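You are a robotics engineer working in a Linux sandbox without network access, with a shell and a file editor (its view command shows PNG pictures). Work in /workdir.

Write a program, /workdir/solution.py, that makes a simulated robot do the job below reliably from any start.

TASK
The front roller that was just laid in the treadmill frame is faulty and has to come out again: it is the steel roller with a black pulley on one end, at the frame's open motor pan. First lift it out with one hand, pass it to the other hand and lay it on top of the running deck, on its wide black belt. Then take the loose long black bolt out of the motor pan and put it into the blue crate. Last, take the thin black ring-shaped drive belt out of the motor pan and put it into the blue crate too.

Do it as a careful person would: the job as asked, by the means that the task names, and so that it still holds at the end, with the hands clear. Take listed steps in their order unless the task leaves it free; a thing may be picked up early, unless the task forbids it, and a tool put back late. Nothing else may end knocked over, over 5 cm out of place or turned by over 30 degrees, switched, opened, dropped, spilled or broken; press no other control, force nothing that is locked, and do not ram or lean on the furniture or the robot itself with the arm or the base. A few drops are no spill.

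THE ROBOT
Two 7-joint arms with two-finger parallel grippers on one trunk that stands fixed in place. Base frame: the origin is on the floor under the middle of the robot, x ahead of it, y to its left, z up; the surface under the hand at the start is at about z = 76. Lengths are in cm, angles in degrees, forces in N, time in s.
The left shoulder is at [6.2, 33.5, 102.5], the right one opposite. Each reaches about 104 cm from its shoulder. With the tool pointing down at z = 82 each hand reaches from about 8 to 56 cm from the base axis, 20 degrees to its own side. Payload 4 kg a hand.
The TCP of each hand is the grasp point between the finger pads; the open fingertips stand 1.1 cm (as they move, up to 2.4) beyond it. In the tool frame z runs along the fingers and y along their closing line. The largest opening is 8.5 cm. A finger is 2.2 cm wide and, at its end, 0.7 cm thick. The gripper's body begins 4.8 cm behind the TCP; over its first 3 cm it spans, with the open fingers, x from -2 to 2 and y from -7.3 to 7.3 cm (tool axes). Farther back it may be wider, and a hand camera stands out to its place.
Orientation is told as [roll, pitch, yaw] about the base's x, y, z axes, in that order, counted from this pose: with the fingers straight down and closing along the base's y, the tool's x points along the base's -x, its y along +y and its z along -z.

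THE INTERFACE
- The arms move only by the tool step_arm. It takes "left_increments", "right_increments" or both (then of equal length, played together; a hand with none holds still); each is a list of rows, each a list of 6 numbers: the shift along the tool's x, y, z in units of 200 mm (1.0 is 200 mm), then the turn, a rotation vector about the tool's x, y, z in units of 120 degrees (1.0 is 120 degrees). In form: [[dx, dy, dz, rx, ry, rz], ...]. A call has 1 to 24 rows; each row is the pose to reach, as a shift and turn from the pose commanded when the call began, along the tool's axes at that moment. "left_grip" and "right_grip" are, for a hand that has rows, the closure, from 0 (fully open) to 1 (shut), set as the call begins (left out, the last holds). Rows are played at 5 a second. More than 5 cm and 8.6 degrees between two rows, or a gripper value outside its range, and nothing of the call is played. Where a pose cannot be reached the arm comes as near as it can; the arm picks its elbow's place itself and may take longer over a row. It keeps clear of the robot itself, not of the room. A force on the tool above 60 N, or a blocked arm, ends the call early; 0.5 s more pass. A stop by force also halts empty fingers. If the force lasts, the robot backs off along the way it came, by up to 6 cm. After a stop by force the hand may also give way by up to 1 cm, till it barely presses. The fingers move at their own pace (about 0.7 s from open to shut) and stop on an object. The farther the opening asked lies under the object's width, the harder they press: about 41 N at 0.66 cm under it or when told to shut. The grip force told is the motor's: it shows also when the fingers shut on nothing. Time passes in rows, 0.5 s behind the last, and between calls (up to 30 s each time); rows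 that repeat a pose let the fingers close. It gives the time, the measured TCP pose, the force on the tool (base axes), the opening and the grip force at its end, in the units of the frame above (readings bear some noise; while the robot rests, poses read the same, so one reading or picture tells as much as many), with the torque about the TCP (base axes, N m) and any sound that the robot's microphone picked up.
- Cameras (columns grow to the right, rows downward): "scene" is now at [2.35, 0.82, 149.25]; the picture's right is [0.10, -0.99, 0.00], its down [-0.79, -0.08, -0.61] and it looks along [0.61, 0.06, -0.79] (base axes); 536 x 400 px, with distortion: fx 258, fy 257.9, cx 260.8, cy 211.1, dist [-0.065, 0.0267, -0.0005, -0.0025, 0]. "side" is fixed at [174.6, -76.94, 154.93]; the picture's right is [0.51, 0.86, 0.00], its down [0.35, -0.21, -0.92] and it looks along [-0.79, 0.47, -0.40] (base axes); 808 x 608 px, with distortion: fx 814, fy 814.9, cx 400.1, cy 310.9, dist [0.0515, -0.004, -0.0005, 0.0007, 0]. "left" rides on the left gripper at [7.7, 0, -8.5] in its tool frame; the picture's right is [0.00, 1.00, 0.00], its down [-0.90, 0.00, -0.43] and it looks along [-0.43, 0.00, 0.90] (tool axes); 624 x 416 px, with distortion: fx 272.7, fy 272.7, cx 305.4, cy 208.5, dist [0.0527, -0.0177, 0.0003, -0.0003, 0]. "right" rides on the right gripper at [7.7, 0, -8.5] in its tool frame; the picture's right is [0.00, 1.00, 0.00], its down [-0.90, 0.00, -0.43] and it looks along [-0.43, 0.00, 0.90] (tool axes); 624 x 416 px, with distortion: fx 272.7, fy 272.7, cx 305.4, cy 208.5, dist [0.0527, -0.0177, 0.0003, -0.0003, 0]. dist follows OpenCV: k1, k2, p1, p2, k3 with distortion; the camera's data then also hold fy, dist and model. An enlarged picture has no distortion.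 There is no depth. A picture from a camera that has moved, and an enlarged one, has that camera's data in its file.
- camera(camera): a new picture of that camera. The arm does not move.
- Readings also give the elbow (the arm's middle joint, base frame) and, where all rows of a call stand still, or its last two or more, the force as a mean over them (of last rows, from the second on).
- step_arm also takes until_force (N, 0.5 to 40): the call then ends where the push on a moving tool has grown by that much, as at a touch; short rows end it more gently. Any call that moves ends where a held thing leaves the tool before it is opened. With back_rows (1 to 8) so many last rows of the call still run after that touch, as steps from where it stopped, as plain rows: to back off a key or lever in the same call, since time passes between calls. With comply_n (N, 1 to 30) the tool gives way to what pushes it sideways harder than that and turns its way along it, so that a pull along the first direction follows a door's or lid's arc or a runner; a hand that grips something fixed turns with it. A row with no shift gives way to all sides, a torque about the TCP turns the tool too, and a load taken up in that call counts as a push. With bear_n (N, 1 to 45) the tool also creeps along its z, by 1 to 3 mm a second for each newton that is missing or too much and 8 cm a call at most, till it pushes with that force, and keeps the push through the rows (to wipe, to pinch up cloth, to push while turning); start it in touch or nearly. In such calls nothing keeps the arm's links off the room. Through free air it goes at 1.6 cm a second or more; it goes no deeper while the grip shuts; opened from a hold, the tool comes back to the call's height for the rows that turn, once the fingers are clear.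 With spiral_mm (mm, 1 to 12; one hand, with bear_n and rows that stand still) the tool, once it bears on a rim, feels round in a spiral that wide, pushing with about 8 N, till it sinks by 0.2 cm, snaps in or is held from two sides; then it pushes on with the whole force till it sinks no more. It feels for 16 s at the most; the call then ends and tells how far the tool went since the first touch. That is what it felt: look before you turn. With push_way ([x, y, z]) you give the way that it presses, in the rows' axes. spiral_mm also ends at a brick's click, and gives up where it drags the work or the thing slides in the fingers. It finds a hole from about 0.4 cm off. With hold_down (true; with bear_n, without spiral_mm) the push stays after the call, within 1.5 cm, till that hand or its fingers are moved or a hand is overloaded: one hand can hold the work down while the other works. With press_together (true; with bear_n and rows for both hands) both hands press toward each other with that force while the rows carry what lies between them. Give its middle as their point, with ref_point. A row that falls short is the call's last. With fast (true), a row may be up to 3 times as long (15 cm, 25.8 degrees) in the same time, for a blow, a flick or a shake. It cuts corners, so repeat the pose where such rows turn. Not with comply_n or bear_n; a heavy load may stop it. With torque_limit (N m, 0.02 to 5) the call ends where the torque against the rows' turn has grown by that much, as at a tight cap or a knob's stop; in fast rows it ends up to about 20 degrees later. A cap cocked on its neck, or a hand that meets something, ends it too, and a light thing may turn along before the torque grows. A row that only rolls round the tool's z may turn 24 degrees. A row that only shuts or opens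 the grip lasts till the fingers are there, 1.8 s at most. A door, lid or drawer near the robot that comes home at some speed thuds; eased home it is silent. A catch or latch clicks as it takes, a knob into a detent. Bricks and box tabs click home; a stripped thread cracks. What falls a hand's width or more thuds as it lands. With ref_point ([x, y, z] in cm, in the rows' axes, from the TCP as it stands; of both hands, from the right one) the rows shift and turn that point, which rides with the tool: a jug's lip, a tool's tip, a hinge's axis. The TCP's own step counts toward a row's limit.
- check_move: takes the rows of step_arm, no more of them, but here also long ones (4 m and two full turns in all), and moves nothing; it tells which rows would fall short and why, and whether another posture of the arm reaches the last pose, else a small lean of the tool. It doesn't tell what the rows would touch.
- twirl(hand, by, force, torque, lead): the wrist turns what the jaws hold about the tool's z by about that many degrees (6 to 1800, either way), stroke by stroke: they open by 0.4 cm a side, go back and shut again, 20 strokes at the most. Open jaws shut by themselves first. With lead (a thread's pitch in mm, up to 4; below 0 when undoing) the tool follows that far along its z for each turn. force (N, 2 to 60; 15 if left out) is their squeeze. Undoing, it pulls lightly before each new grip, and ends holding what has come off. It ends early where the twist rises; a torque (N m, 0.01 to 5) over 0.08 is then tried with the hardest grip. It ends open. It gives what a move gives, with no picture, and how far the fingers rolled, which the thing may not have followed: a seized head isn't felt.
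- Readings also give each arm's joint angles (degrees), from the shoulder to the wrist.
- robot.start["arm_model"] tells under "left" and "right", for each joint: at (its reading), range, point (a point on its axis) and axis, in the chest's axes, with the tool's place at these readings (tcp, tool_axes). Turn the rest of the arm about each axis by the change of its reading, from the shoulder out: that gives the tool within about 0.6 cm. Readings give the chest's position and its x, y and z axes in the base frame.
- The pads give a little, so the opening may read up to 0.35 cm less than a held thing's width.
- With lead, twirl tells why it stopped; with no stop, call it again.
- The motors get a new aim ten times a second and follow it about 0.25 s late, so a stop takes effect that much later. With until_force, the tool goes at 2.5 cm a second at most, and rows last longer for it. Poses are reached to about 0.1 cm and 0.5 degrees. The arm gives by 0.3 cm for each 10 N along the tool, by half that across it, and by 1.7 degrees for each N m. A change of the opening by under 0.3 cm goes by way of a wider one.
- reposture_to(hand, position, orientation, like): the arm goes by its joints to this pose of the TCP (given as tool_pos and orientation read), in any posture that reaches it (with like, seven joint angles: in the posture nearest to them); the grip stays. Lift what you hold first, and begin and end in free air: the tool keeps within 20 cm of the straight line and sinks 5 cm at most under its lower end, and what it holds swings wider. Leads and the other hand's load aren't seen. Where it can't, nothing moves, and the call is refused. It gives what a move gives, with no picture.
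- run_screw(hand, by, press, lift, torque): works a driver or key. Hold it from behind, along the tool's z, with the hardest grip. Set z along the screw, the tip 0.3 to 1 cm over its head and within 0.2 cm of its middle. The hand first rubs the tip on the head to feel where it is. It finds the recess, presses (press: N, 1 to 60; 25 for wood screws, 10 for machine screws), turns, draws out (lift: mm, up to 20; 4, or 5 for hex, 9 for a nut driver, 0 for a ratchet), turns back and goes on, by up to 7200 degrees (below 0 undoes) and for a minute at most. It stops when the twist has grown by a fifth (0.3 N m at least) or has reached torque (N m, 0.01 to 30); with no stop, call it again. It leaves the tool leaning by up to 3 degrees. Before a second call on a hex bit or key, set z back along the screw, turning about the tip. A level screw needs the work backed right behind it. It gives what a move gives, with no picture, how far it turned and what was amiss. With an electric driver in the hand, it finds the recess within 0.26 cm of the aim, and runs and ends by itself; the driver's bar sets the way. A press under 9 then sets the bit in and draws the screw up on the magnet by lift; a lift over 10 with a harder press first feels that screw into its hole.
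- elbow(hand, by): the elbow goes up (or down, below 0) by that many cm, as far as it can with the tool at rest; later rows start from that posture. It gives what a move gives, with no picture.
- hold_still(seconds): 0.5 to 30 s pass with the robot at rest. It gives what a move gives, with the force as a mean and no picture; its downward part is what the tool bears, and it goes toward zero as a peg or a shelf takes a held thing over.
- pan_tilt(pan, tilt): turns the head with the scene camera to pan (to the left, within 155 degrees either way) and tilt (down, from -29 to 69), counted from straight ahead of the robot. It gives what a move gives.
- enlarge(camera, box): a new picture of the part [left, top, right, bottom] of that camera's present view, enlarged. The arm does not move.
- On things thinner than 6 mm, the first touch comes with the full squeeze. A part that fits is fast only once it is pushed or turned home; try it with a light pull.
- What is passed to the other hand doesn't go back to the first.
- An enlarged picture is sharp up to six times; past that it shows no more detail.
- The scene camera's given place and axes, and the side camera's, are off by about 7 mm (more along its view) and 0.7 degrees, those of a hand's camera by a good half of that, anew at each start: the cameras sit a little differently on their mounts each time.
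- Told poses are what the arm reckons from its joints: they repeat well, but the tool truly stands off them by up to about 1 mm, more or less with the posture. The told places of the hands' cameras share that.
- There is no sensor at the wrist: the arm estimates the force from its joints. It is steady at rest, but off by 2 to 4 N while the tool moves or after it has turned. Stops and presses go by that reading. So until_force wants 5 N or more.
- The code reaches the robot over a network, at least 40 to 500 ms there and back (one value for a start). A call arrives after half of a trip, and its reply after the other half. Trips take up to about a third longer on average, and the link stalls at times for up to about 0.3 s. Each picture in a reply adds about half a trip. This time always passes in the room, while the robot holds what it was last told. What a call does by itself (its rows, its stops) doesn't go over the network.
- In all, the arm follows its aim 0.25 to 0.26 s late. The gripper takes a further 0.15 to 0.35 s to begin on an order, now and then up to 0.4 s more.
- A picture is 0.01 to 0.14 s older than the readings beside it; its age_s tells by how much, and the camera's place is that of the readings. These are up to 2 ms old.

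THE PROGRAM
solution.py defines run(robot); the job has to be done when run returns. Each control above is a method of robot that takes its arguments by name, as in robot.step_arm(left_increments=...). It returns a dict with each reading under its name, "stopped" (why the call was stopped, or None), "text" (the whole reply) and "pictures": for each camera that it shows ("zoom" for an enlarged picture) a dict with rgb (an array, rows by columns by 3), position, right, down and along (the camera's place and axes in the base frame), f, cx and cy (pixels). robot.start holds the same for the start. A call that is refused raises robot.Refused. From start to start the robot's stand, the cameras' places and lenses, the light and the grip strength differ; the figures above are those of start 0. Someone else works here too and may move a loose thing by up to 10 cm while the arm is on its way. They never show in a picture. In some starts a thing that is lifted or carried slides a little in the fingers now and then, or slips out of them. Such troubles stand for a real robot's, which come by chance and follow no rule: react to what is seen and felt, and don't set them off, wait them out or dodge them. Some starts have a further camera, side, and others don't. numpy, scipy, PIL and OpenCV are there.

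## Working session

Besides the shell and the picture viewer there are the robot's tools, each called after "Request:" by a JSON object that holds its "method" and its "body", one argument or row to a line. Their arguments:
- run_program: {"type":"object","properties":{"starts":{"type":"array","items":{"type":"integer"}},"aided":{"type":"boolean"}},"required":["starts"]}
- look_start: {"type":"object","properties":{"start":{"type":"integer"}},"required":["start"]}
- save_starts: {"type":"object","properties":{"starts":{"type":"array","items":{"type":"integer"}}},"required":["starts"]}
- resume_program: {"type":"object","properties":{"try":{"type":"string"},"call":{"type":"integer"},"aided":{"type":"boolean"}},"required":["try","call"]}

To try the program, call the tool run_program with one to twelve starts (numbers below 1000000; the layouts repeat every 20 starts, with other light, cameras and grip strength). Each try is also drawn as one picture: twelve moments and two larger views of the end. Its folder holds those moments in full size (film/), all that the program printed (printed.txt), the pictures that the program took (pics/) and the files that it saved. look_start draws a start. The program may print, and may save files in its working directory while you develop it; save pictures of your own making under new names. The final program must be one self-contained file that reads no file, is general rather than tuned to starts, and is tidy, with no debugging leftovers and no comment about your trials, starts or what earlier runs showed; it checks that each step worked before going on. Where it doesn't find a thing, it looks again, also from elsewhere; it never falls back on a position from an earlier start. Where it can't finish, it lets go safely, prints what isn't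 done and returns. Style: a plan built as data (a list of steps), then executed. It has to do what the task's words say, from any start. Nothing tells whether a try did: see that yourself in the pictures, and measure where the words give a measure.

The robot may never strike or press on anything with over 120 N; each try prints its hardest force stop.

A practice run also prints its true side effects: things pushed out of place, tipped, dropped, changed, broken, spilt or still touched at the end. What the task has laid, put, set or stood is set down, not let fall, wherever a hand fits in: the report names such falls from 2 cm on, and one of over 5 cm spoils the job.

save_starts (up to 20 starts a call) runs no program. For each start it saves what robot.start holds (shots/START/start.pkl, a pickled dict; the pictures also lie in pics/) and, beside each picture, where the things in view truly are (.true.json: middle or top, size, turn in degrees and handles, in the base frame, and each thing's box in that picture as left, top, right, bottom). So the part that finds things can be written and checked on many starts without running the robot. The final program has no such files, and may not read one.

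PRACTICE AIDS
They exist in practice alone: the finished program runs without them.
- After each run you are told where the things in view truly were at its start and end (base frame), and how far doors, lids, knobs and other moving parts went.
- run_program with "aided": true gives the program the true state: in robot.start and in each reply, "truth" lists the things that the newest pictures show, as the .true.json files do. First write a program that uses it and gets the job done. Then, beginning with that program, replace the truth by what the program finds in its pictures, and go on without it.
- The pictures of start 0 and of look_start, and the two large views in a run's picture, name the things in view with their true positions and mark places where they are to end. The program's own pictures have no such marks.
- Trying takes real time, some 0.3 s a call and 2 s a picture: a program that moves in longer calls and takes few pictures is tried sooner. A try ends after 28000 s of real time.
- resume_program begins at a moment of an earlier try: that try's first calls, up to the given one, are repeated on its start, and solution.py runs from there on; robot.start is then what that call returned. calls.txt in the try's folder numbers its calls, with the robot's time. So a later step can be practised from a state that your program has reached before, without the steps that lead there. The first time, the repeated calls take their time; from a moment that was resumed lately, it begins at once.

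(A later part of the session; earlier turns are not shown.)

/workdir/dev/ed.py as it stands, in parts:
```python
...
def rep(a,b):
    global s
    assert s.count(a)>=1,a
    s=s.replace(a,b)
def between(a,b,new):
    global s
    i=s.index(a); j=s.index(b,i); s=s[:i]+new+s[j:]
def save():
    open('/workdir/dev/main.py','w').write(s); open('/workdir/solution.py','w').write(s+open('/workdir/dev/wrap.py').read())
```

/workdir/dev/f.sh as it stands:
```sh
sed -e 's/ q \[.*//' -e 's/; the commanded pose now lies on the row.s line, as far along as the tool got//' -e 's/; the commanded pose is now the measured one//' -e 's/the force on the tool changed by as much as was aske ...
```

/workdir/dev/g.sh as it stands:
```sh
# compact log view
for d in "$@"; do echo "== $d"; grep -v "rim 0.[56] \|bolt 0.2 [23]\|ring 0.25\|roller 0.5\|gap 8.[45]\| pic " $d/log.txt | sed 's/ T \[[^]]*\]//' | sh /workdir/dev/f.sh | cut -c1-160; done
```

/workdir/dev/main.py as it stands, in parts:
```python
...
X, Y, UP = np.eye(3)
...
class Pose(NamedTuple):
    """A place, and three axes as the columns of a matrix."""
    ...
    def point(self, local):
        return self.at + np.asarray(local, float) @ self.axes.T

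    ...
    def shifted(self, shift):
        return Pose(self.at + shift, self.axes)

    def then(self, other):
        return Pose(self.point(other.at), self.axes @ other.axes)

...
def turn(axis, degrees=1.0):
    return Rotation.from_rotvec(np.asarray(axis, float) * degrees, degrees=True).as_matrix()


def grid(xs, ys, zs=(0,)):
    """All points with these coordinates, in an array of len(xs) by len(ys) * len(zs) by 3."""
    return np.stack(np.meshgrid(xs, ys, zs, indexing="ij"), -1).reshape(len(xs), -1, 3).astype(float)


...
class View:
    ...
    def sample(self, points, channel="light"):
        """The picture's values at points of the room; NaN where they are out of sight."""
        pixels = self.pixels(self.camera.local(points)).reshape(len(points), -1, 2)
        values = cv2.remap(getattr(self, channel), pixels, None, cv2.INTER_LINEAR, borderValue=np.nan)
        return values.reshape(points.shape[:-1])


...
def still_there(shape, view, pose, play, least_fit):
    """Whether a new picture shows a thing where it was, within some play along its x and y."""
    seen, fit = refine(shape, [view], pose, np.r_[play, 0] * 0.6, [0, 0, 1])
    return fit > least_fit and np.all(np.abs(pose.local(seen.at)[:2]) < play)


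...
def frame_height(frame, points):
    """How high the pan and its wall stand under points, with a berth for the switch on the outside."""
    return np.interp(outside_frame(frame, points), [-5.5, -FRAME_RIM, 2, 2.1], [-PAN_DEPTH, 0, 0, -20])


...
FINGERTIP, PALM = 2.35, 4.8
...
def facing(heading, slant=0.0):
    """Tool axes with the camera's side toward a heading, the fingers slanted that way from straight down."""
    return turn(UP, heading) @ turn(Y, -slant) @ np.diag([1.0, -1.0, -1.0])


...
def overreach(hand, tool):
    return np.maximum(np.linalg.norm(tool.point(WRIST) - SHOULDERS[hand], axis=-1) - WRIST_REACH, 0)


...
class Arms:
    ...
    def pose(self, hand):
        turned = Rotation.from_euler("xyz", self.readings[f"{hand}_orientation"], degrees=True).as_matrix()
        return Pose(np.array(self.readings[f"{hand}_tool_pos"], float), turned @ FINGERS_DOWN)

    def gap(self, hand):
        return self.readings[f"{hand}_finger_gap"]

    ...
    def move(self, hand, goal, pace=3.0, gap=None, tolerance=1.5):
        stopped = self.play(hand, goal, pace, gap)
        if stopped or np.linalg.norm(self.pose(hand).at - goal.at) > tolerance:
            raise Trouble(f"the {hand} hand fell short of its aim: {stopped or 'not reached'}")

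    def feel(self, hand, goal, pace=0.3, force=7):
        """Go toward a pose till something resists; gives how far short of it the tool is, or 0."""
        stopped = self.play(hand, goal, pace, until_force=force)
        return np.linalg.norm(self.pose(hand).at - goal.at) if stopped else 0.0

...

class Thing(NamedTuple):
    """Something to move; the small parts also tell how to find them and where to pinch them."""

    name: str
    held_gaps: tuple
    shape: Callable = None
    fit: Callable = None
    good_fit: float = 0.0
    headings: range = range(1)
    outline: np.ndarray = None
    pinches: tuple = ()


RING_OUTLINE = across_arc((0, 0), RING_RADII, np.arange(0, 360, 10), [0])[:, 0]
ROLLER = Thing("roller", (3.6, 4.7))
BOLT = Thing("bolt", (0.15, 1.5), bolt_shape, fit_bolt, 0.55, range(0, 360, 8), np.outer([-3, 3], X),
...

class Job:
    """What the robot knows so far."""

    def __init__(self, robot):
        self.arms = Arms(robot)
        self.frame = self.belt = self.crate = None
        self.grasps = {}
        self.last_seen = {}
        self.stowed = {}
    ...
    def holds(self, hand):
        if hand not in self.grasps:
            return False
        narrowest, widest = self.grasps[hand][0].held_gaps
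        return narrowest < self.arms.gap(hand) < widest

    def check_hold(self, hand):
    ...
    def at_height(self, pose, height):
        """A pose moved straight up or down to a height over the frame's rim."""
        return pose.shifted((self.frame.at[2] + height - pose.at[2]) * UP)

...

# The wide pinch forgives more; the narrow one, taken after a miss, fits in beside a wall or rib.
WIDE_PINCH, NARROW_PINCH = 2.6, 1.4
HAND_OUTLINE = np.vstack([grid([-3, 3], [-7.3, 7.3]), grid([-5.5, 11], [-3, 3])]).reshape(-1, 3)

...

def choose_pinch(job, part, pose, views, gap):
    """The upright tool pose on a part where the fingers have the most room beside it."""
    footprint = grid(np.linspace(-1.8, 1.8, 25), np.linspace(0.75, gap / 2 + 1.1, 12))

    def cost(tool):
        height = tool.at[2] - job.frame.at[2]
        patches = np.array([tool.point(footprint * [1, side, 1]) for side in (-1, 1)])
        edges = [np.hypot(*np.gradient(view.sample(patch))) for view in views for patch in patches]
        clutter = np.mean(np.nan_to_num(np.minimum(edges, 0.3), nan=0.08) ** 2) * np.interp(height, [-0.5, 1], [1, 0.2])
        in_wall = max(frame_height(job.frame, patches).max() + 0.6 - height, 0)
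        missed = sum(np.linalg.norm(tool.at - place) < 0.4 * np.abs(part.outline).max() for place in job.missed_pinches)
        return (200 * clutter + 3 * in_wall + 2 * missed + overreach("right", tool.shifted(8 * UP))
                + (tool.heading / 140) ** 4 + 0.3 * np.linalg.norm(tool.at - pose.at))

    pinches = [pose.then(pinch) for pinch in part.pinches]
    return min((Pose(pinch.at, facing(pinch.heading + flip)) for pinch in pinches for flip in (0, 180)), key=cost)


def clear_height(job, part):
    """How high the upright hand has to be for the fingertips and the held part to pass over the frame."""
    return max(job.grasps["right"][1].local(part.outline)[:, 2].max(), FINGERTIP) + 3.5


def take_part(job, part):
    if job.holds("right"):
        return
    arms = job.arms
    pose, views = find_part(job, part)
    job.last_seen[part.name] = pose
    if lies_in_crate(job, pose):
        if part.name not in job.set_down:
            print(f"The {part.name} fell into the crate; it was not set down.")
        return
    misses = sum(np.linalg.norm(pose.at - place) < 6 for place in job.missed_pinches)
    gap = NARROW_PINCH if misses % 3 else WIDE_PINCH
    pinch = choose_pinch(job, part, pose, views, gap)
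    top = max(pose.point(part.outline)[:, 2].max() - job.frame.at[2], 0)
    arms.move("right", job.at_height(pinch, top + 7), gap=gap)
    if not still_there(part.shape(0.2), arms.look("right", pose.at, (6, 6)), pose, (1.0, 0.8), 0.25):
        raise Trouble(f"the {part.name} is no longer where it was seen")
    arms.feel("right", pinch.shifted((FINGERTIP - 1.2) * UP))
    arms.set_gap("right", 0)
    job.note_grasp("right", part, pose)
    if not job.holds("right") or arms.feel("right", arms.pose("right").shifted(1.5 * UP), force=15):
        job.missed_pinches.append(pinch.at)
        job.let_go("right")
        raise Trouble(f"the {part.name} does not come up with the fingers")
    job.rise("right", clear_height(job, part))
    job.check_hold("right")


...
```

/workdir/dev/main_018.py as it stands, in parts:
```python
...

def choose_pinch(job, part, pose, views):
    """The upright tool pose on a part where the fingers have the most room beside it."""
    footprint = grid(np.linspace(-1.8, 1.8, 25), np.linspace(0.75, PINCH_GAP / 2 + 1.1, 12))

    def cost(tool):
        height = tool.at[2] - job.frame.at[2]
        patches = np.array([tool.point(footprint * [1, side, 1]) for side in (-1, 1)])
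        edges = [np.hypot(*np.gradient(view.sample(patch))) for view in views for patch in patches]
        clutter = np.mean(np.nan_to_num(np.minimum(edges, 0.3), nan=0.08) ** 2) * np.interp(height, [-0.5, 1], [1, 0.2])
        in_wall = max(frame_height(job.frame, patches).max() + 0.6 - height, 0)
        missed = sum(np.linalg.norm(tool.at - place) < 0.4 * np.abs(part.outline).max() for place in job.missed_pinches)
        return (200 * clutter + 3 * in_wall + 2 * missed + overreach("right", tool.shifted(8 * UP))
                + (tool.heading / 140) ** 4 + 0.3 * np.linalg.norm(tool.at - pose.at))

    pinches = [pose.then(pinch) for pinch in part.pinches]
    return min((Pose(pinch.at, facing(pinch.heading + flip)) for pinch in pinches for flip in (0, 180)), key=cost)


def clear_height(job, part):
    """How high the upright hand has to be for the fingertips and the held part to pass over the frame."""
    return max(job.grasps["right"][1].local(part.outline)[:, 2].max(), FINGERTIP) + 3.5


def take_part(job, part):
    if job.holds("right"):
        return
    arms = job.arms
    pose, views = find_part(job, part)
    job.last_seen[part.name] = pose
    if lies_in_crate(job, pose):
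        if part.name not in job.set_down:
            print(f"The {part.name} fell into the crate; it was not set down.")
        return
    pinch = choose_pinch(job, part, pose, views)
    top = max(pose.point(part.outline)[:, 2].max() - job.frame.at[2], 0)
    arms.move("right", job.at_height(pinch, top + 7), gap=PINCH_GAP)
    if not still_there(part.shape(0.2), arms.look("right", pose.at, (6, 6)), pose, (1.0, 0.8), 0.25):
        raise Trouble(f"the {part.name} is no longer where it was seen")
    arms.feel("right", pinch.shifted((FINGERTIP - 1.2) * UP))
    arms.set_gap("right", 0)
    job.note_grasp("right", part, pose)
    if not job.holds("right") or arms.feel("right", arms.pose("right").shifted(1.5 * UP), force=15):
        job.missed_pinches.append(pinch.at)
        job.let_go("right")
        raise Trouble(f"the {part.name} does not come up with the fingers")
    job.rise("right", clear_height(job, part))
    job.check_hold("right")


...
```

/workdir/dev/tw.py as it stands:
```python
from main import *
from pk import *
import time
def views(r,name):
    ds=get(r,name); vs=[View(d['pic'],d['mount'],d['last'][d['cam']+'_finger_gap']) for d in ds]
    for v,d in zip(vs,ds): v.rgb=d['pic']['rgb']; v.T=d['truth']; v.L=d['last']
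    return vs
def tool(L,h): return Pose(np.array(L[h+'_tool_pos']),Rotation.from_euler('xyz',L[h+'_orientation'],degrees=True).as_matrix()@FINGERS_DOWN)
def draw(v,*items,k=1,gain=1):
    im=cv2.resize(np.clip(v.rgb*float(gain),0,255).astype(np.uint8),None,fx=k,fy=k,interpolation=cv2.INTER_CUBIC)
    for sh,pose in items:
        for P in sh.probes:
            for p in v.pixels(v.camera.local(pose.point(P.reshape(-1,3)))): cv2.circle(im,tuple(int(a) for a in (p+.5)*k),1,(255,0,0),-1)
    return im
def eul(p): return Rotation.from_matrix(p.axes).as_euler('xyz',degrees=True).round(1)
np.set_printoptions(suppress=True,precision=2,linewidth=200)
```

Request:
{"method": "run_program", "body": {
  "starts": [1,5],
  "aided": true
}}

```text
start 1: the program ran to its end; ended at 416 s after 212 calls; force stops 0; side effects: roller bolt was dropped, not set down; roller bolt was let fall 6 cm into its place; picture: runs/019_start1/film.png
truly, at the start (base frame, cm): front roller middle [63.4, -27.7, 90.9], turned -92.0 degrees; running deck middle [73.3, 30.0, 91.2], turned -85.0 degrees; roller bolt middle [53.5, -35.1, 87.3], turned 0.0 degrees; blue parts crate middle [54.8, -52.2, 80.9], turned -90.0 degrees; drive belt middle [63.3, -36.0, 88.5], turned -90.0 degrees; treadmill base frame middle [62.2, 18.5, 87.9], turned -90.0 degrees; treadmill plug middle [49.0, -2.1, 79.4], turned -145.0 degrees; black hex key middle [53.2, -1.2, 76.2], turned 28.0 degrees; black hex key middle [53.3, 7.6, 76.2], turned -96.0 degrees; black hex key middle [49.7, 4.9, 76.2], turned -112.0 degrees; loose motor cable middle [52.7, -24.4, 87.7]; black hex key middle [54.3, 10.6, 76.2], turned 82.0 degrees; motor pan screw middle [45.6, -29.8, 88.0], turned -90.0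 degrees; motor pan screw middle [45.4, -24.5, 88.0], turned -90.0 degrees; black hex key middle [50.2, 12.1, 76.2], turned 81.0 degrees; black hex key middle [44.2, 7.7, 76.2], turned 90.0 degrees
truly, at the end (base frame, cm): front roller middle [68.8, 25.8, 95.2], turned 4.0 degrees; running deck middle [73.3, 30.0, 91.2], turned -85.0 degrees; roller bolt middle [51.5, -39.6, 87.3], turned 90.0 degrees; blue parts crate middle [54.8, -52.2, 80.9], turned -90.0 degrees; drive belt middle [63.4, -36.2, 88.5], turned -90.0 degrees; red mains switch middle [55.9, -44.9, 88.7], turned to -12.0 degrees (shut -12.0, open 12.0); motor pan screw middle [45.6, -29.8, 88.0], turned -90.0 degrees; motor pan screw middle [45.4, -24.5, 88.0], turned -90.0 degrees; loose motor cable middle [52.7, -24.4, 87.7]; near transport wheel middle [38.3, -25.5, 85.3], turned to -0.0 degrees (shut 0.0, open 360.0); mains cord middle [33.5, -27.3, 80.5]; running belt middle [70.0, 30.2, 91.1], its own corners [[49.1, 78.4, 91.6], [61.1, -20.3, 89.6], [92.9, -17.8, 89.7], [81.1, 82.5, 91.8]], 100% lying open; grey rag middle [32.8, -16.2, 79.0], its own corners [[29.0, -11.0, 79.0], [29.7, -21.2, 79.3], [36.5, -20.9, 78.6], [36.3, -11.4, 78.7]], 83% lying open; treadmill base frame middle [62.2, 18.5, 87.9], turned -90.0 degrees; blue cordless driver bit middle [34.4, -11.3, 80.8], turned to -0.0 degrees (shut 0.0, open 360.0); wooden shim middle [28.6, -15.2, 79.8], turned -86.0 degrees
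truly, parts that move: near transport wheel turns from 0 (shut) to 360 (open) degrees: 0 at the start, 0 to 0 on the way, -0 at the end; blue cordless driver bit turns from 0 (shut) to 360 (open) degrees: -0 at the start, -0 to -0 on the way, -0 at the end; far transport wheel turns from 0 (shut) to 360 (open) degrees: 0 at the start, 0 to 0 on the way, -0 at the end; red mains switch turns from -12 (shut) to 12 (open) degrees: -12 at the start, -12 to -12 on the way, -12 at the end; green cordless driver bit turns from 0 (shut) to 360 (open) degrees: -0 at the start, -0 to -0 on the way, -0 at the end; green cordless driver direction switch slides from -4 (shut) to 4 (open) mm: 4 at the start, 4 to 4 on the way, 4 at the end
FAULT stow_part-bolt right [51.61, -41.04, 95.62]
Could not set the bolt down in the crate: the right hand fell short of its aim: the held thing left the tool
Could not take the bolt out of the motor pan: the bolt does not come up with the fingers
Could not take the bolt out of the motor pan: the bolt does not come up with the fingers
Could not take the bolt out of the motor pan: the bolt does not come up with the fingers
Could not take the bolt out of the motor pan: the bolt does not come up with the fingers
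Could not take the bolt out of the motor pan: the bolt does not come up with the fingers
Could not take the bolt out of the motor pan: the bolt does not come up with the fingers
Not done: take the bolt out of the motor pan; set the bolt down in the crate; see the bolt in the crate; find the crate for the drive belt; take the drive belt out of the motor pan; set the drive belt down in the crate; see the drive belt in the crate; take the hands clear.
t 416.1 pics 67 cpu 58

start 5: the program ran to its end; ended at 409 s after 185 calls; force stops 0; side effects: none; picture: runs/019_start5/film.png
truly, at the start (base frame, cm): front roller middle [58.4, -27.7, 90.9], turned -92.0 degrees; running deck middle [68.3, 30.0, 91.2], turned -85.0 degrees; roller bolt middle [48.5, -35.1, 87.3], turned 0.0 degrees; blue parts crate middle [49.8, -52.2, 80.9], turned -90.0 degrees; drive belt middle [58.3, -36.0, 88.5], turned -90.0 degrees; treadmill base frame middle [57.2, 18.5, 87.9], turned -90.0 degrees; red mains switch middle [50.9, -44.9, 88.7], turned to -12.0 degrees (shut -12.0, open 12.0); motor pan screw middle [40.6, -29.8, 88.0], turned -90.0 degrees; loose motor cable middle [47.7, -24.4, 87.7]; treadmill plug middle [44.0, -2.1, 79.4], turned -145.0 degrees; motor pan screw middle [40.4, -24.5, 88.0], turned -90.0 degrees; black hex key middle [48.2, -1.2, 76.2], turned 28.0 degrees; black hex key middle [48.3, 7.6, 76.2], turned -96.0 degrees; black hex key middle [44.7, 4.9, 76.2], turned -112.0 degrees; near transport wheel middle [33.3, -25.5, 85.3], turned to 0.0 degrees (shut 0.0, open 360.0); black hex key middle [49.3, 10.6, 76.2], turned 82.0 degrees
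truly, at the end (base frame, cm): front roller middle [69.6, 26.0, 95.2], turned 7.0 degrees; running deck middle [68.3, 30.0, 91.2], turned -85.0 degrees; roller bolt middle [42.9, -55.5, 76.8], turned -91.0 degrees; blue parts crate middle [49.8, -52.2, 80.9], turned -90.0 degrees; drive belt middle [54.1, -53.2, 76.8], turned -144.0 degrees; running belt middle [65.0, 30.1, 91.1], its own corners [[44.1, 78.4, 91.6], [56.1, -20.3, 89.6], [87.9, -17.9, 89.5], [76.1, 82.5, 91.8]], 100% lying open; loose motor cable middle [47.7, -24.4, 87.7]; motor pan screw middle [40.6, -29.8, 88.0], turned -90.0 degrees; motor pan screw middle [40.4, -24.5, 88.0], turned -90.0 degrees; red mains switch middle [50.9, -44.9, 88.7], turned to -12.0 degrees (shut -12.0, open 12.0); treadmill base frame middle [57.2, 18.5, 87.9], turned -90.0 degrees; motor pan screw middle [74.4, -29.8, 88.0], turned -90.0 degrees; motor pan screw middle [74.6, -24.5, 88.0], turned -90.0 degrees
truly, parts that move: red mains switch turns from -12 (shut) to 12 (open) degrees: -12 at the start, -12 to -12 on the way, -12 at the end; near transport wheel turns from 0 (shut) to 360 (open) degrees: 0 at the start, 0 to 0 on the way, -0 at the end; far transport wheel turns from 0 (shut) to 360 (open) degrees: 0 at the start, 0 to 0 on the way, -0 at the end; green cordless driver bit turns from 0 (shut) to 360 (open) degrees: -0 at the start, -0 to -0 on the way, -0 at the end; blue cordless driver bit turns from 0 (shut) to 360 (open) degrees: -0 at the start, -0 to -0 on the way, -0 at the end; green cordless driver direction switch slides from -4 (shut) to 4 (open) mm: 4 at the start, 4 to 4 on the way, 4 at the end; green cordless driver trigger slides from 0 (shut) to 7 (open) mm: -0 at the start,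 -0 to -0 on the way, -0 at the end
FAULT stow_part-belt right [51.95, -43.48, 95.91]
Could not set the drive belt down in the crate: the right hand fell short of its aim: the held thing left the tool
Could not set the drive belt down in the crate: the crate is no longer where it was seen
Done: the roller lies on the running belt; the bolt and the drive belt are in the crate.
t 408.9 pics 62 cpu 72
```

```bash
cd /workdir && sh dev/g.sh runs/019_start1 | sed -n '/FAULT/,$p' | grep -v "fit bolt 0.12\|fit rim\|STEP\|Could" | cut -c1-130 | awk 'NR>6' | grep -v "104\.\|gap [34]\.\|gap 2.0" | head -40;  sh dev/g.sh runs/019_start5 | sed -n '/FAULT/,$p' | grep -v "fit ring 0.15 .* 0\.[012][0-9]*$" | cut -c1-130 | awk 'NR>6'
```

```text
      TRUE roller bolt [51.5, -39.6, 87.3] 90.0 87 [86.4, 88.3]
  #96 200.2 r [50.82, -39.68, 96.76] [-0.1, -0.4, -179.4] F [0.8, -0.3, 0.7] gap 2.56 0.1
    fit bolt 0.2 1 [ 51.07 -39.62  87.07] [-0.2  1.  -1.2] d [-0.02  0.02  0.  ] 0.69
  #98 204.7 r [50.87, -39.54, 91.71] [-0.1, 0.1, -179.2] F [2.1, 2.7, -1.1] gap 2.56 0.0
  #99 205.9 r [50.75, -39.73, 91.71] [-0.1, 0.1, -179.2] F [0.2, -0.1, -1.6] gap 0.0 32.0
  #117 239.7 r [49.59, -39.63, 96.82] [-0.1, -0.2, -179.4] F [0.9, 0.8, -1.3] gap 1.44 0.1
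    fit bolt 0.2 1 [ 51.2  -39.66  87.05] [-0.1  2.5 -2.7] d [ 0.12 -0.02  0.  ] 0.69
  #119 245.0 r [49.56, -39.6, 90.57] [-0.1, -0.3, -179.3] F [-0.4, 1.2, 1.7] gap 1.44 0.0
  #120 246.4 r [49.56, -39.61, 90.56] [-0.1, 0.1, -179.8] F [-0.4, 0.6, -0.2] gap 0.0 30.1
  #121 247.8 r [49.59, -39.42, 90.56] [-0.2, 0.1, -179.7] F [-0.7, 2.6, 0.4] gap 1.94 0.1
  #138 278.3 r [52.01, -39.57, 96.69] [0.0, 0.2, -178.3] F [-0.6, 0.3, -0.7] gap 1.4 0.1
    fit bolt 0.2 1 [ 51.14 -39.6   86.99] [-0.4  1.6  2.6] d [0.01 0.02 0.  ] 0.63
  #140 283.4 r [52.01, -39.54, 90.58] [-0.1, 0.1, -178.3] F [1.0, -0.4, 0.2] gap 1.4 0.1
  #141 284.6 r [52.0, -39.56, 90.56] [-0.1, 0.0, -178.3] F [0.0, -0.6, 0.2] gap 0.0 31.7
  #159 319.2 r [50.83, -39.57, 96.75] [-0.1, 0.3, -179.5] F [0.5, -1.2, 0.5] gap 2.63 0.0
    fit bolt 0.2 1 [ 51.05 -39.59  87.01] [-0.2  3.4 -2.1] d [-0.05  0.07  0.  ] 0.7
  #161 323.6 r [50.82, -39.57, 91.95] [-0.2, -0.3, -179.5] F [0.0, 3.3, -1.3] gap 2.59 0.1
  #162 324.9 r [50.82, -39.66, 91.95] [-0.2, -0.3, -179.5] F [-0.2, 1.6, -1.2] gap 0.0 30.6
  #180 357.3 r [49.62, -39.61, 96.72] [0.0, 0.1, -178.5] F [-1.1, 1.3, -0.3] gap 1.37 0.0
    fit bolt 0.2 1 [ 51.21 -39.65  87.05] [-0.4  5.1 -3. ] d [ 0.12 -0.03  0.  ] 0.68
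  #182 362.3 r [49.59, -39.61, 90.54] [0.0, 0.1, -178.5] F [-0.2, -0.9, 0.7] gap 1.37 0.1
  #183 363.5 r [49.58, -39.61, 90.54] [0.0, 0.1, -178.5] F [-0.1, -0.3, -1.2] gap 0.0 32.0
  #184 364.9 r [49.57, -39.41, 90.56] [-0.1, 0.1, -178.5] F [0.0, 2.1, -0.9] gap 1.94 0.0
  #201 399.0 r [49.48, -39.67, 96.74] [0.4, -0.2, -179.8] F [0.6, -0.8, -1.5] gap 1.37 0.1
    fit bolt 0.2 1 [ 51.1  -39.68  86.99] [-0.2  2.2 -2.8] d [ 0.03 -0.03 -0.  ] 0.69
  #203 404.0 r [49.52, -39.62, 90.56] [-0.2, -0.2, -179.8] F [-0.8, 0.5, 1.3] gap 1.37 0.0
  #204 405.2 r [49.52, -39.62, 90.56] [-0.2, -0.2, -179.8] F [-0.9, 0.5, 1.3] gap 0.0 32.6
  #205 406.4 r [49.55, -39.39, 90.56] [-0.3, -0.2, -179.7] F [-1.2, 3.4, 2.2] gap 1.94 0.0
  #212 416.1 r [49.51, -39.51, 109.73] [-0.1, -0.2, -179.9] F [-0.2, 0.6, 1.5] gap 5.98 0.1
!! Not done: take the bolt out of the motor pan; set the bolt down in the crate; see the bolt in the crate; find the crate for the
  #116 251.7 r [52.04, -43.37, 104.92] [0.1, 0.0, -96.0] F [1.4, 1.0, 0.2] gap 2.01 0.1
STEP find the crate for the drive belt 28.5
      TRUE drive belt [56.8, -43.5, 90.9] -80.0 0 [90.5, 91.4]
    fit rim 0.3 2 [ 50.07 -51.94  85.56] [0. 0. 0.] d [0.02 0.02 0.01] 0.59
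    fit rim 0.3 2 [ 50.02 -62.58  85.71] [ 0.   0.  -0.2] d [ 0.04 -0.13 -0.09] 0.28
    fit rim 0.3 2 [ 45.79 -47.66  85.02] [  0.    0.  -89.9] d [ 0.09  0.18 -0.32] 0.24
STEP take the drive belt out of the motor pan 30.5
    fit ring 0.15 3 [ 70.68 -35.8   89.23] [21.3 -2.5 53.6] d [ 0.19 -0.18  0.06] 0.33
    fit ring 0.15 3 [ 71.33 -36.02  90.13] [35.7 -7.5 58.8] d [-0.09  0.01 -0.05] 0.32
    fit ring 0.15 3 [ 71.4  -35.92  89.92] [34.4 -6.1 59.1] d [-0.05 -0.15 -0.25] 0.31
    fit ring 0.15 3 [ 56.78 -43.47  90.9 ] [  0.5   2.1 129.2] d [ 0.16 -0.08  0.14] 0.55
    fit ring 0.15 3 [ 56.77 -43.49  90.87] [ -1.5   3.4 119.1] d [-0.15  0.04  0.22] 0.57
  #157 345.4 r [54.27, -47.77, 98.2] [0.0, 0.0, 149.0] F [0.3, -0.9, -3.0] gap 2.6 0.1
    fit ring 0.2 1 [ 56.76 -43.48  90.87] [ -1.5   3.4 119.2] d [0.01 0.   0.  ] 0.52
  #159 351.0 r [54.42, -47.74, 92.03] [0.0, -0.1, 149.1] F [-1.4, 0.1, 1.0] gap 2.6 0.1
  #160 352.5 r [54.42, -47.76, 92.05] [0.0, 0.0, 149.0] F [-1.2, -0.2, 2.6] gap 0.27 21.3
  #161 354.4 r [54.38, -47.8, 93.61] [0.0, 0.0, 149.1] F [0.1, 0.1, -0.3] gap 0.27 21.3
  #162 355.5 r [54.41, -47.78, 95.69] [0.0, 0.0, 149.1] F [1.1, 0.5, -0.9] gap 0.27 21.6
STEP set the drive belt down in the crate 66.1
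  #163 359.7 r [49.09, -52.91, 95.77] [-0.1, -0.1, 90.1] F [0.3, 0.8, 0.8] gap 0.27 21.5
      TRUE drive belt [54.1, -53.2, 93.8] -144.0 2 [93.2, 94.5]
    fit rim 0.4 1 [ 50.31 -50.04  85.56] [ 0.   0.  -0.2] d [0.24 1.9  0.  ] 0.23
!! Could not set the drive belt down in the crate: the crate is no longer where it was seen
  #165 361.8 r [49.09, -52.91, 95.77] [-0.1, -0.1, 90.1] F [0.5, 0.5, 1.0] gap 0.27 22.2
  #166 362.7 r [49.09, -52.91, 95.77] [-0.1, -0.1, 90.1] F [0.7, 0.7, 1.0] gap 0.27 21.7
STEP find the crate for the drive belt 66.6
  #167 364.0 r [49.06, -52.93, 97.91] [-0.1, -0.1, 90.1] F [-0.4, 0.7, 0.0] gap 0.27 22.1
  #168 368.9 r [44.16, -56.69, 119.0] [-0.9, 24.0, 179.5] F [0.1, -1.0, -0.3] gap 0.27 22.2
      TRUE drive belt [45.2, -51.6, 117.4] -56.0 22 [114.2, 120.7]
  #170 370.8 r [54.03, -55.53, 120.53] [1.3, 7.4, -179.6] F [-0.4, -1.1, -1.3] gap 0.27 22.2
      TRUE drive belt [54.5, -50.5, 118.5] -54.0 6 [117.2, 119.7]
    fit rim 0.3 2 [ 50.11 -51.97  85.46] [-0.  0. -0.] d [ 0.05 -0.03 -0.12] 0.47
    fit rim 0.3 2 [ 54.43 -47.81  84.33] [  0.    0.  -89.9] d [ 0.17 -0.18 -0.67] 0.24
    fit rim 0.3 2 [ 50.   -61.8   85.66] [0.  0.  0.7] d [-0.03  0.12  0.25] 0.29
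STEP take the drive belt out of the motor pan 68.6
STEP set the drive belt down in the crate 68.6
  #172 378.8 r [49.13, -53.03, 95.86] [-0.3, 0.0, 90.7] F [2.2, 0.5, 0.4] gap 0.27 22.2
  #173 379.8 r [49.15, -53.05, 95.75] [-0.3, 0.0, 90.2] F [0.6, 1.1, 0.9] gap 0.27 21.8
      TRUE drive belt [54.2, -53.2, 93.1] -144.0 3 [92.3, 93.8]
    fit rim 0.4 1 [ 50.2  -50.83  85.46] [-0.   0.  -0.1] d [0.09 1.14 0.  ] 0.23
  #175 387.4 r [48.99, -53.02, 80.46] [0.3, 0.0, 90.2] F [1.3, 0.2, 0.3] gap 0.27 22.6
  #176 389.4 r [49.04, -52.97, 79.47] [0.2, 0.3, 90.1] F [-1.6, -0.7, -0.9] gap 0.32 21.7
  #177 390.3 r [49.0, -52.99, 79.72] [0.2, 0.3, 90.1] F [0.2, -0.7, -2.5] gap 0.27 22.1
  #178 391.8 r [49.0, -52.99, 79.73] [0.2, 0.3, 90.1] F [-0.3, -0.9, -1.5] gap 2.28 0.0
  #179 395.2 r [49.02, -53.07, 97.95] [0.1, 0.3, 90.1] F [0.5, -1.4, -0.7] gap 2.28 0.1
STEP see the drive belt in the crate 69.2
      TRUE drive belt [54.1, -53.2, 76.8] -144.0 0 [76.4, 77.3]
    fit ring 0.15 2 [ 53.67 -53.06  77.02] [  -3.8    1.2 -179.1] d [ 0.33  0.11 -0.23] 0.61
    fit ring 0.15 2 [ 53.67 -53.04  76.82] [  0.9  -0.7 176.1] d [-0.13  0.21 -0.16] 0.61
STEP take the hands clear 71.9
!! Done: the roller lies on the running belt; the bolt and the drive belt are in the crate.
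```

```bash
cd /workdir/dev && python3 - <<'EOF'
from ed import *
rep('''# The wide pinch forgives more; the narrow one, taken after a miss, fits in beside a wall or rib.
WIDE_PINCH, NARROW_PINCH = 2.6, 1.4
''','''PINCH_ROOM = 1.0
''')
rep('''class Thing(NamedTuple):
    """Something to move; the small parts also tell how to find them and where to pinch them."""

    name: str
    held_gaps: tuple
''','''class Pinch(NamedTuple):
    """Where to pinch a part, closing along the pose's y, and how thick the part is there."""

    pose: Pose
    width: float = 0.6


class Thing(NamedTuple):
    """Something to move; the small parts also tell how to find them and where to pinch them."""

    name: str
    held_gaps: list
''')
between('''ROLLER = Thing("roller"''','''class Job:''','''ROLLER = Thing("roller", [(3.6, 4.7)])
BOLT = Thing("bolt", [(0.15, 1.5), (5.4, 6.5)], bolt_shape, fit_bolt, 0.55, range(0, 360, 8), np.outer([-3, 3], X),
             (*(Pinch(Pose(x * X, np.eye(3))) for x in np.linspace(-1.5, 0.9, 7)),
              *(Pinch(Pose(y * Y, turn(UP, 90)), 6.0) for y in (-0.5, 0, 0.5))))
RING = Thing("drive belt", [(0.15, 1.5)], ring_shape, fit_ring, 0.38, range(0, 180, 60), RING_OUTLINE,
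             tuple(Pinch(Pose(point, turn(UP, 90 + 10 * k))) for k, point in enumerate(RING_OUTLINE)))


''')
rep('''        narrowest, widest = self.grasps[hand][0].held_gaps
        return narrowest < self.arms.gap(hand) < widest
''','''        return any(least < self.arms.gap(hand) < most for least, most in self.grasps[hand][0].held_gaps)
''')
between('def choose_pinch(','def clear_height(','''def choose_pinch(job, part, pose, views):
    """The upright pinch on a part where the fingers have the most room; across it rather than end to end."""

    def cost(pinch):
        tool = pinch.pose
        height = tool.at[2] - job.frame.at[2]
        footprint = grid(np.linspace(-1.8, 1.8, 25), pinch.width / 2 + np.linspace(0.45, PINCH_ROOM + 1.1, 12))
        patches = np.array([tool.point(footprint * [1, side, 1]) for side in (-1, 1)])
        edges = [np.hypot(*np.gradient(view.sample(patch))) for view in views for patch in patches]
        clutter = np.mean(np.nan_to_num(np.minimum(edges, 0.3), nan=0.08) ** 2) * np.interp(height, [-0.5, 1], [1, 0.2])
        in_wall = max(frame_height(job.frame, patches).max() + 0.6 - height, 0)
        missed = sum(max(1 - np.linalg.norm(tool.at - other.pose.at) / np.abs(part.outline).max(), 0)
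                     for other in job.missed_pinches if other.width == pinch.width)
        return (200 * clutter + 3 * in_wall + 3 * missed + 0.7 * pinch.width + (tool.heading / 140) ** 4
                + overreach("right", tool.shifted(8 * UP)) + 0.3 * np.linalg.norm(tool.at - pose.at))

    places = [(pose.then(pinch.pose), pinch.width) for pinch in part.pinches]
    return min((Pinch(Pose(place.at, facing(place.heading + flip)), width)
                for place, width in places for flip in (0, 180)), key=cost)


''')
between('''    misses = sum(''','''    if not still_there(part.shape(0.2)''','''    pinch = choose_pinch(job, part, pose, views)
    top = max(pose.point(part.outline)[:, 2].max() - job.frame.at[2], 0)
    arms.move("right", job.at_height(pinch.pose, top + 7), gap=pinch.width + 2 * PINCH_ROOM)
''')
rep('''    arms.feel("right", pinch.shifted((FINGERTIP - 1.2) * UP))
''','''    arms.feel("right", pinch.pose.shifted((FINGERTIP - 1.2) * UP))
''')
rep('job.missed_pinches.append(pinch.at)','job.missed_pinches.append(pinch)')
save()
EOF
cat ed.py; cat t12.py; git diff 2>/dev/null | head -1; diff main_018.py main.py | head -120
```

```text
s=open('/workdir/dev/main.py').read()
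def rep(a,b):
    global s
    assert s.count(a)>=1,a
    s=s.replace(a,b)
def between(a,b,new):
    global s
    i=s.index(a); j=s.index(b,i); s=s[:i]+new+s[j:]
def save():
    open('/workdir/dev/main.py','w').write(s); open('/workdir/solution.py','w').write(s+open('/workdir/dev/wrap.py').read())
from tw import *
import glob,types
for r in sorted(glob.glob('../runs/014*')+glob.glob('../runs/010*')+glob.glob("../runs/017_start2")+glob.glob("../runs/016*")):
    out=[]
    for part,nm,tn in((BOLT,'bolt','roller bolt'),(RING,'belt','drive belt')):
        vs=views(r,'take_part-'+nm)[3:6]
        c=np.array(vs[0].T[tn]['centre']); o=np.array(vs[0].T['running deck']['centre'])-[68.3,35,91.2]
        job=types.SimpleNamespace(frame=Pose(np.array([57.5,-25.35,89.95])+o,np.eye(3)),missed_pinches=[])
        pose,f=part.fit(vs,Pose(c,turn(UP,81)))
        p=choose_pinch(job,part,pose,vs); d=p.at-pose.at
        out+= [round(pose.local(p.at)[0],1) if nm=='bolt' else round(np.degrees(np.arctan2(d[1],d[0]))%360),round(p.heading)]
    print(r[-11:],*out)
511a512,518
> class Pinch(NamedTuple):
>     """Where to pinch a part, closing along the pose's y, and how thick the part is there."""
> 
>     pose: Pose
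>     width: float = 0.6
> 
> 
516c523
<     held_gaps: tuple
---
>     held_gaps: list
526,530c533,538
< ROLLER = Thing("roller", (3.6, 4.7))
< BOLT = Thing("bolt", (0.15, 1.5), bolt_shape, fit_bolt, 0.55, range(0, 360, 8), np.outer([-3, 3], X),
<              tuple(Pose(x * X, np.eye(3)) for x in np.linspace(-1.5, 0.9, 7)))
< RING = Thing("drive belt", (0.15, 1.5), ring_shape, fit_ring, 0.38, range(0, 180, 60), RING_OUTLINE,
<              tuple(Pose(point, turn(UP, 90 + 10 * k)) for k, point in enumerate(RING_OUTLINE)))
---
> ROLLER = Thing("roller", [(3.6, 4.7)])
> BOLT = Thing("bolt", [(0.15, 1.5), (5.4, 6.5)], bolt_shape, fit_bolt, 0.55, range(0, 360, 8), np.outer([-3, 3], X),
>              (*(Pinch(Pose(x * X, np.eye(3))) for x in np.linspace(-1.5, 0.9, 7)),
>               *(Pinch(Pose(y * Y, turn(UP, 90)), 6.0) for y in (-0.5, 0, 0.5))))
> RING = Thing("drive belt", [(0.15, 1.5)], ring_shape, fit_ring, 0.38, range(0, 180, 60), RING_OUTLINE,
>              tuple(Pinch(Pose(point, turn(UP, 90 + 10 * k))) for k, point in enumerate(RING_OUTLINE)))
549,550c557
<         narrowest, widest = self.grasps[hand][0].held_gaps
<         return narrowest < self.arms.gap(hand) < widest
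---
>         return any(least < self.arms.gap(hand) < most for least, most in self.grasps[hand][0].held_gaps)
807c814
< PINCH_GAP = 2.6
---
> PINCH_ROOM = 1.0
823,824c830,833
<     """Search the pan, then the crate, and look closely at what may be the part; gives it and the close views."""
<     areas = [(job.frame.point([0, -1, -PAN_DEPTH]), (19, 11)), (job.crate.point([0, 0, -CRATE_DEPTH]), (19, 15))]
---
>     """Search the pan, the crate and the rim between them; gives the part's pose and close views of it."""
>     areas = [(job.frame.point([0, -1, -PAN_DEPTH]), (19, 11)),
>              (job.crate.point([0, 0, -CRATE_DEPTH]), (19, 15)),
>              (job.frame.point([0, FRAME_FRONT + 1, -1]), (17, 8))]
838,839c847
<     """The upright tool pose on a part where the fingers have the most room beside it."""
<     footprint = grid(np.linspace(-1.8, 1.8, 25), np.linspace(0.75, PINCH_GAP / 2 + 1.1, 12))
---
>     """The upright pinch on a part where the fingers have the most room; across it rather than end to end."""
841c849,850
<     def cost(tool):
---
>     def cost(pinch):
>         tool = pinch.pose
842a852
>         footprint = grid(np.linspace(-1.8, 1.8, 25), pinch.width / 2 + np.linspace(0.45, PINCH_ROOM + 1.1, 12))
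847,852c857,864
<         missed = sum(np.linalg.norm(tool.at - place) < 0.4 * np.abs(part.outline).max() for place in job.missed_pinches)
<         return (200 * clutter + 3 * in_wall + 2 * missed + overreach("right", tool.shifted(8 * UP))
<                 + (tool.heading / 140) ** 4 + 0.3 * np.linalg.norm(tool.at - pose.at))
< 
<     pinches = [pose.then(pinch) for pinch in part.pinches]
<     return min((Pose(pinch.at, facing(pinch.heading + flip)) for pinch in pinches for flip in (0, 180)), key=cost)
---
>         missed = sum(max(1 - np.linalg.norm(tool.at - other.pose.at) / np.abs(part.outline).max(), 0)
>                      for other in job.missed_pinches if other.width == pinch.width)
>         return (200 * clutter + 3 * in_wall + 3 * missed + 0.7 * pinch.width + (tool.heading / 140) ** 4
>                 + overreach("right", tool.shifted(8 * UP)) + 0.3 * np.linalg.norm(tool.at - pose.at))
> 
>     places = [(pose.then(pinch.pose), pinch.width) for pinch in part.pinches]
>     return min((Pinch(Pose(place.at, facing(place.heading + flip)), width)
>                 for place, width in places for flip in (0, 180)), key=cost)
872c884
<     arms.move("right", job.at_height(pinch, top + 7), gap=PINCH_GAP)
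---
>     arms.move("right", job.at_height(pinch.pose, top + 7), gap=pinch.width + 2 * PINCH_ROOM)
875c887
<     arms.feel("right", pinch.shifted((FINGERTIP - 1.2) * UP))
---
>     arms.feel("right", pinch.pose.shifted((FINGERTIP - 1.2) * UP))
879c891
<         job.missed_pinches.append(pinch.at)
---
>         job.missed_pinches.append(pinch)
```

```bash
cd /workdir/dev && sed -i 's/p=choose_pinch(job,part,pose,vs); /q=choose_pinch(job,part,pose,vs); p=q.pose; out.append(q.width); /' t12.py && python3 t12.py | awk '{printf "%s | ", $0; if(NR%3==0) print ""}'; python3 mkf.py 1:stow_part-bolt:right:1:0.4 0:stow_part-bolt:right:1:0.35 2:stow_part-bolt:right:1:0.3 10:stow_part-bolt:right:1:0.45
```

```text
010_start10 0.6 0.1 81 0.6 169 80 | /014_start0 0.6 0.1 81 0.6 166 77 | /014_start1 0.6 0.1 82 0.6 169 78 | 
014_start12 0.6 0.1 82 0.6 168 79 | 014_start14 0.6 0.1 81 0.6 173 83 | 014_start15 0.6 0.1 82 0.6 168 76 | 
014_start16 0.6 0.1 81 0.6 172 82 | 014_start17 0.6 0.1 81 0.6 171 81 | 014_start19 0.6 0.1 82 0.6 119 30 | 
/014_start2 0.6 0.1 81 0.6 171 81 | /014_start3 0.6 0.1 81 0.6 172 82 | /014_start8 0.6 0.1 81 0.6 170 80 | 
/014_start9 0.6 0.1 81 0.6 171 82 | 16_start101 0.6 0.1 81 0.6 165 74 | 16_start102 0.6 0.1 81 0.6 173 84 | 
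16_start103 0.6 0.1 81 0.6 171 81 | 16_start104 0.6 0.1 82 0.6 175 85 | 16_start105 0.6 0.1 81 0.6 169 80 | 
16_start106 0.6 0.1 81 0.6 170 80 | 16_start107 0.6 0.1 81 0.6 165 76 | 16_start108 0.6 0.1 81 0.6 167 77 | 
16_start109 0.6 0.1 81 0.6 163 72 | 16_start111 0.6 0.1 82 0.6 171 81 | 16_start112 0.6 0.1 81 0.6 169 80 | 
16_start118 0.6 0.1 81 0.6 166 76 | /017_start2 0.6 -1.1 84 0.6 265 -4 | 
```

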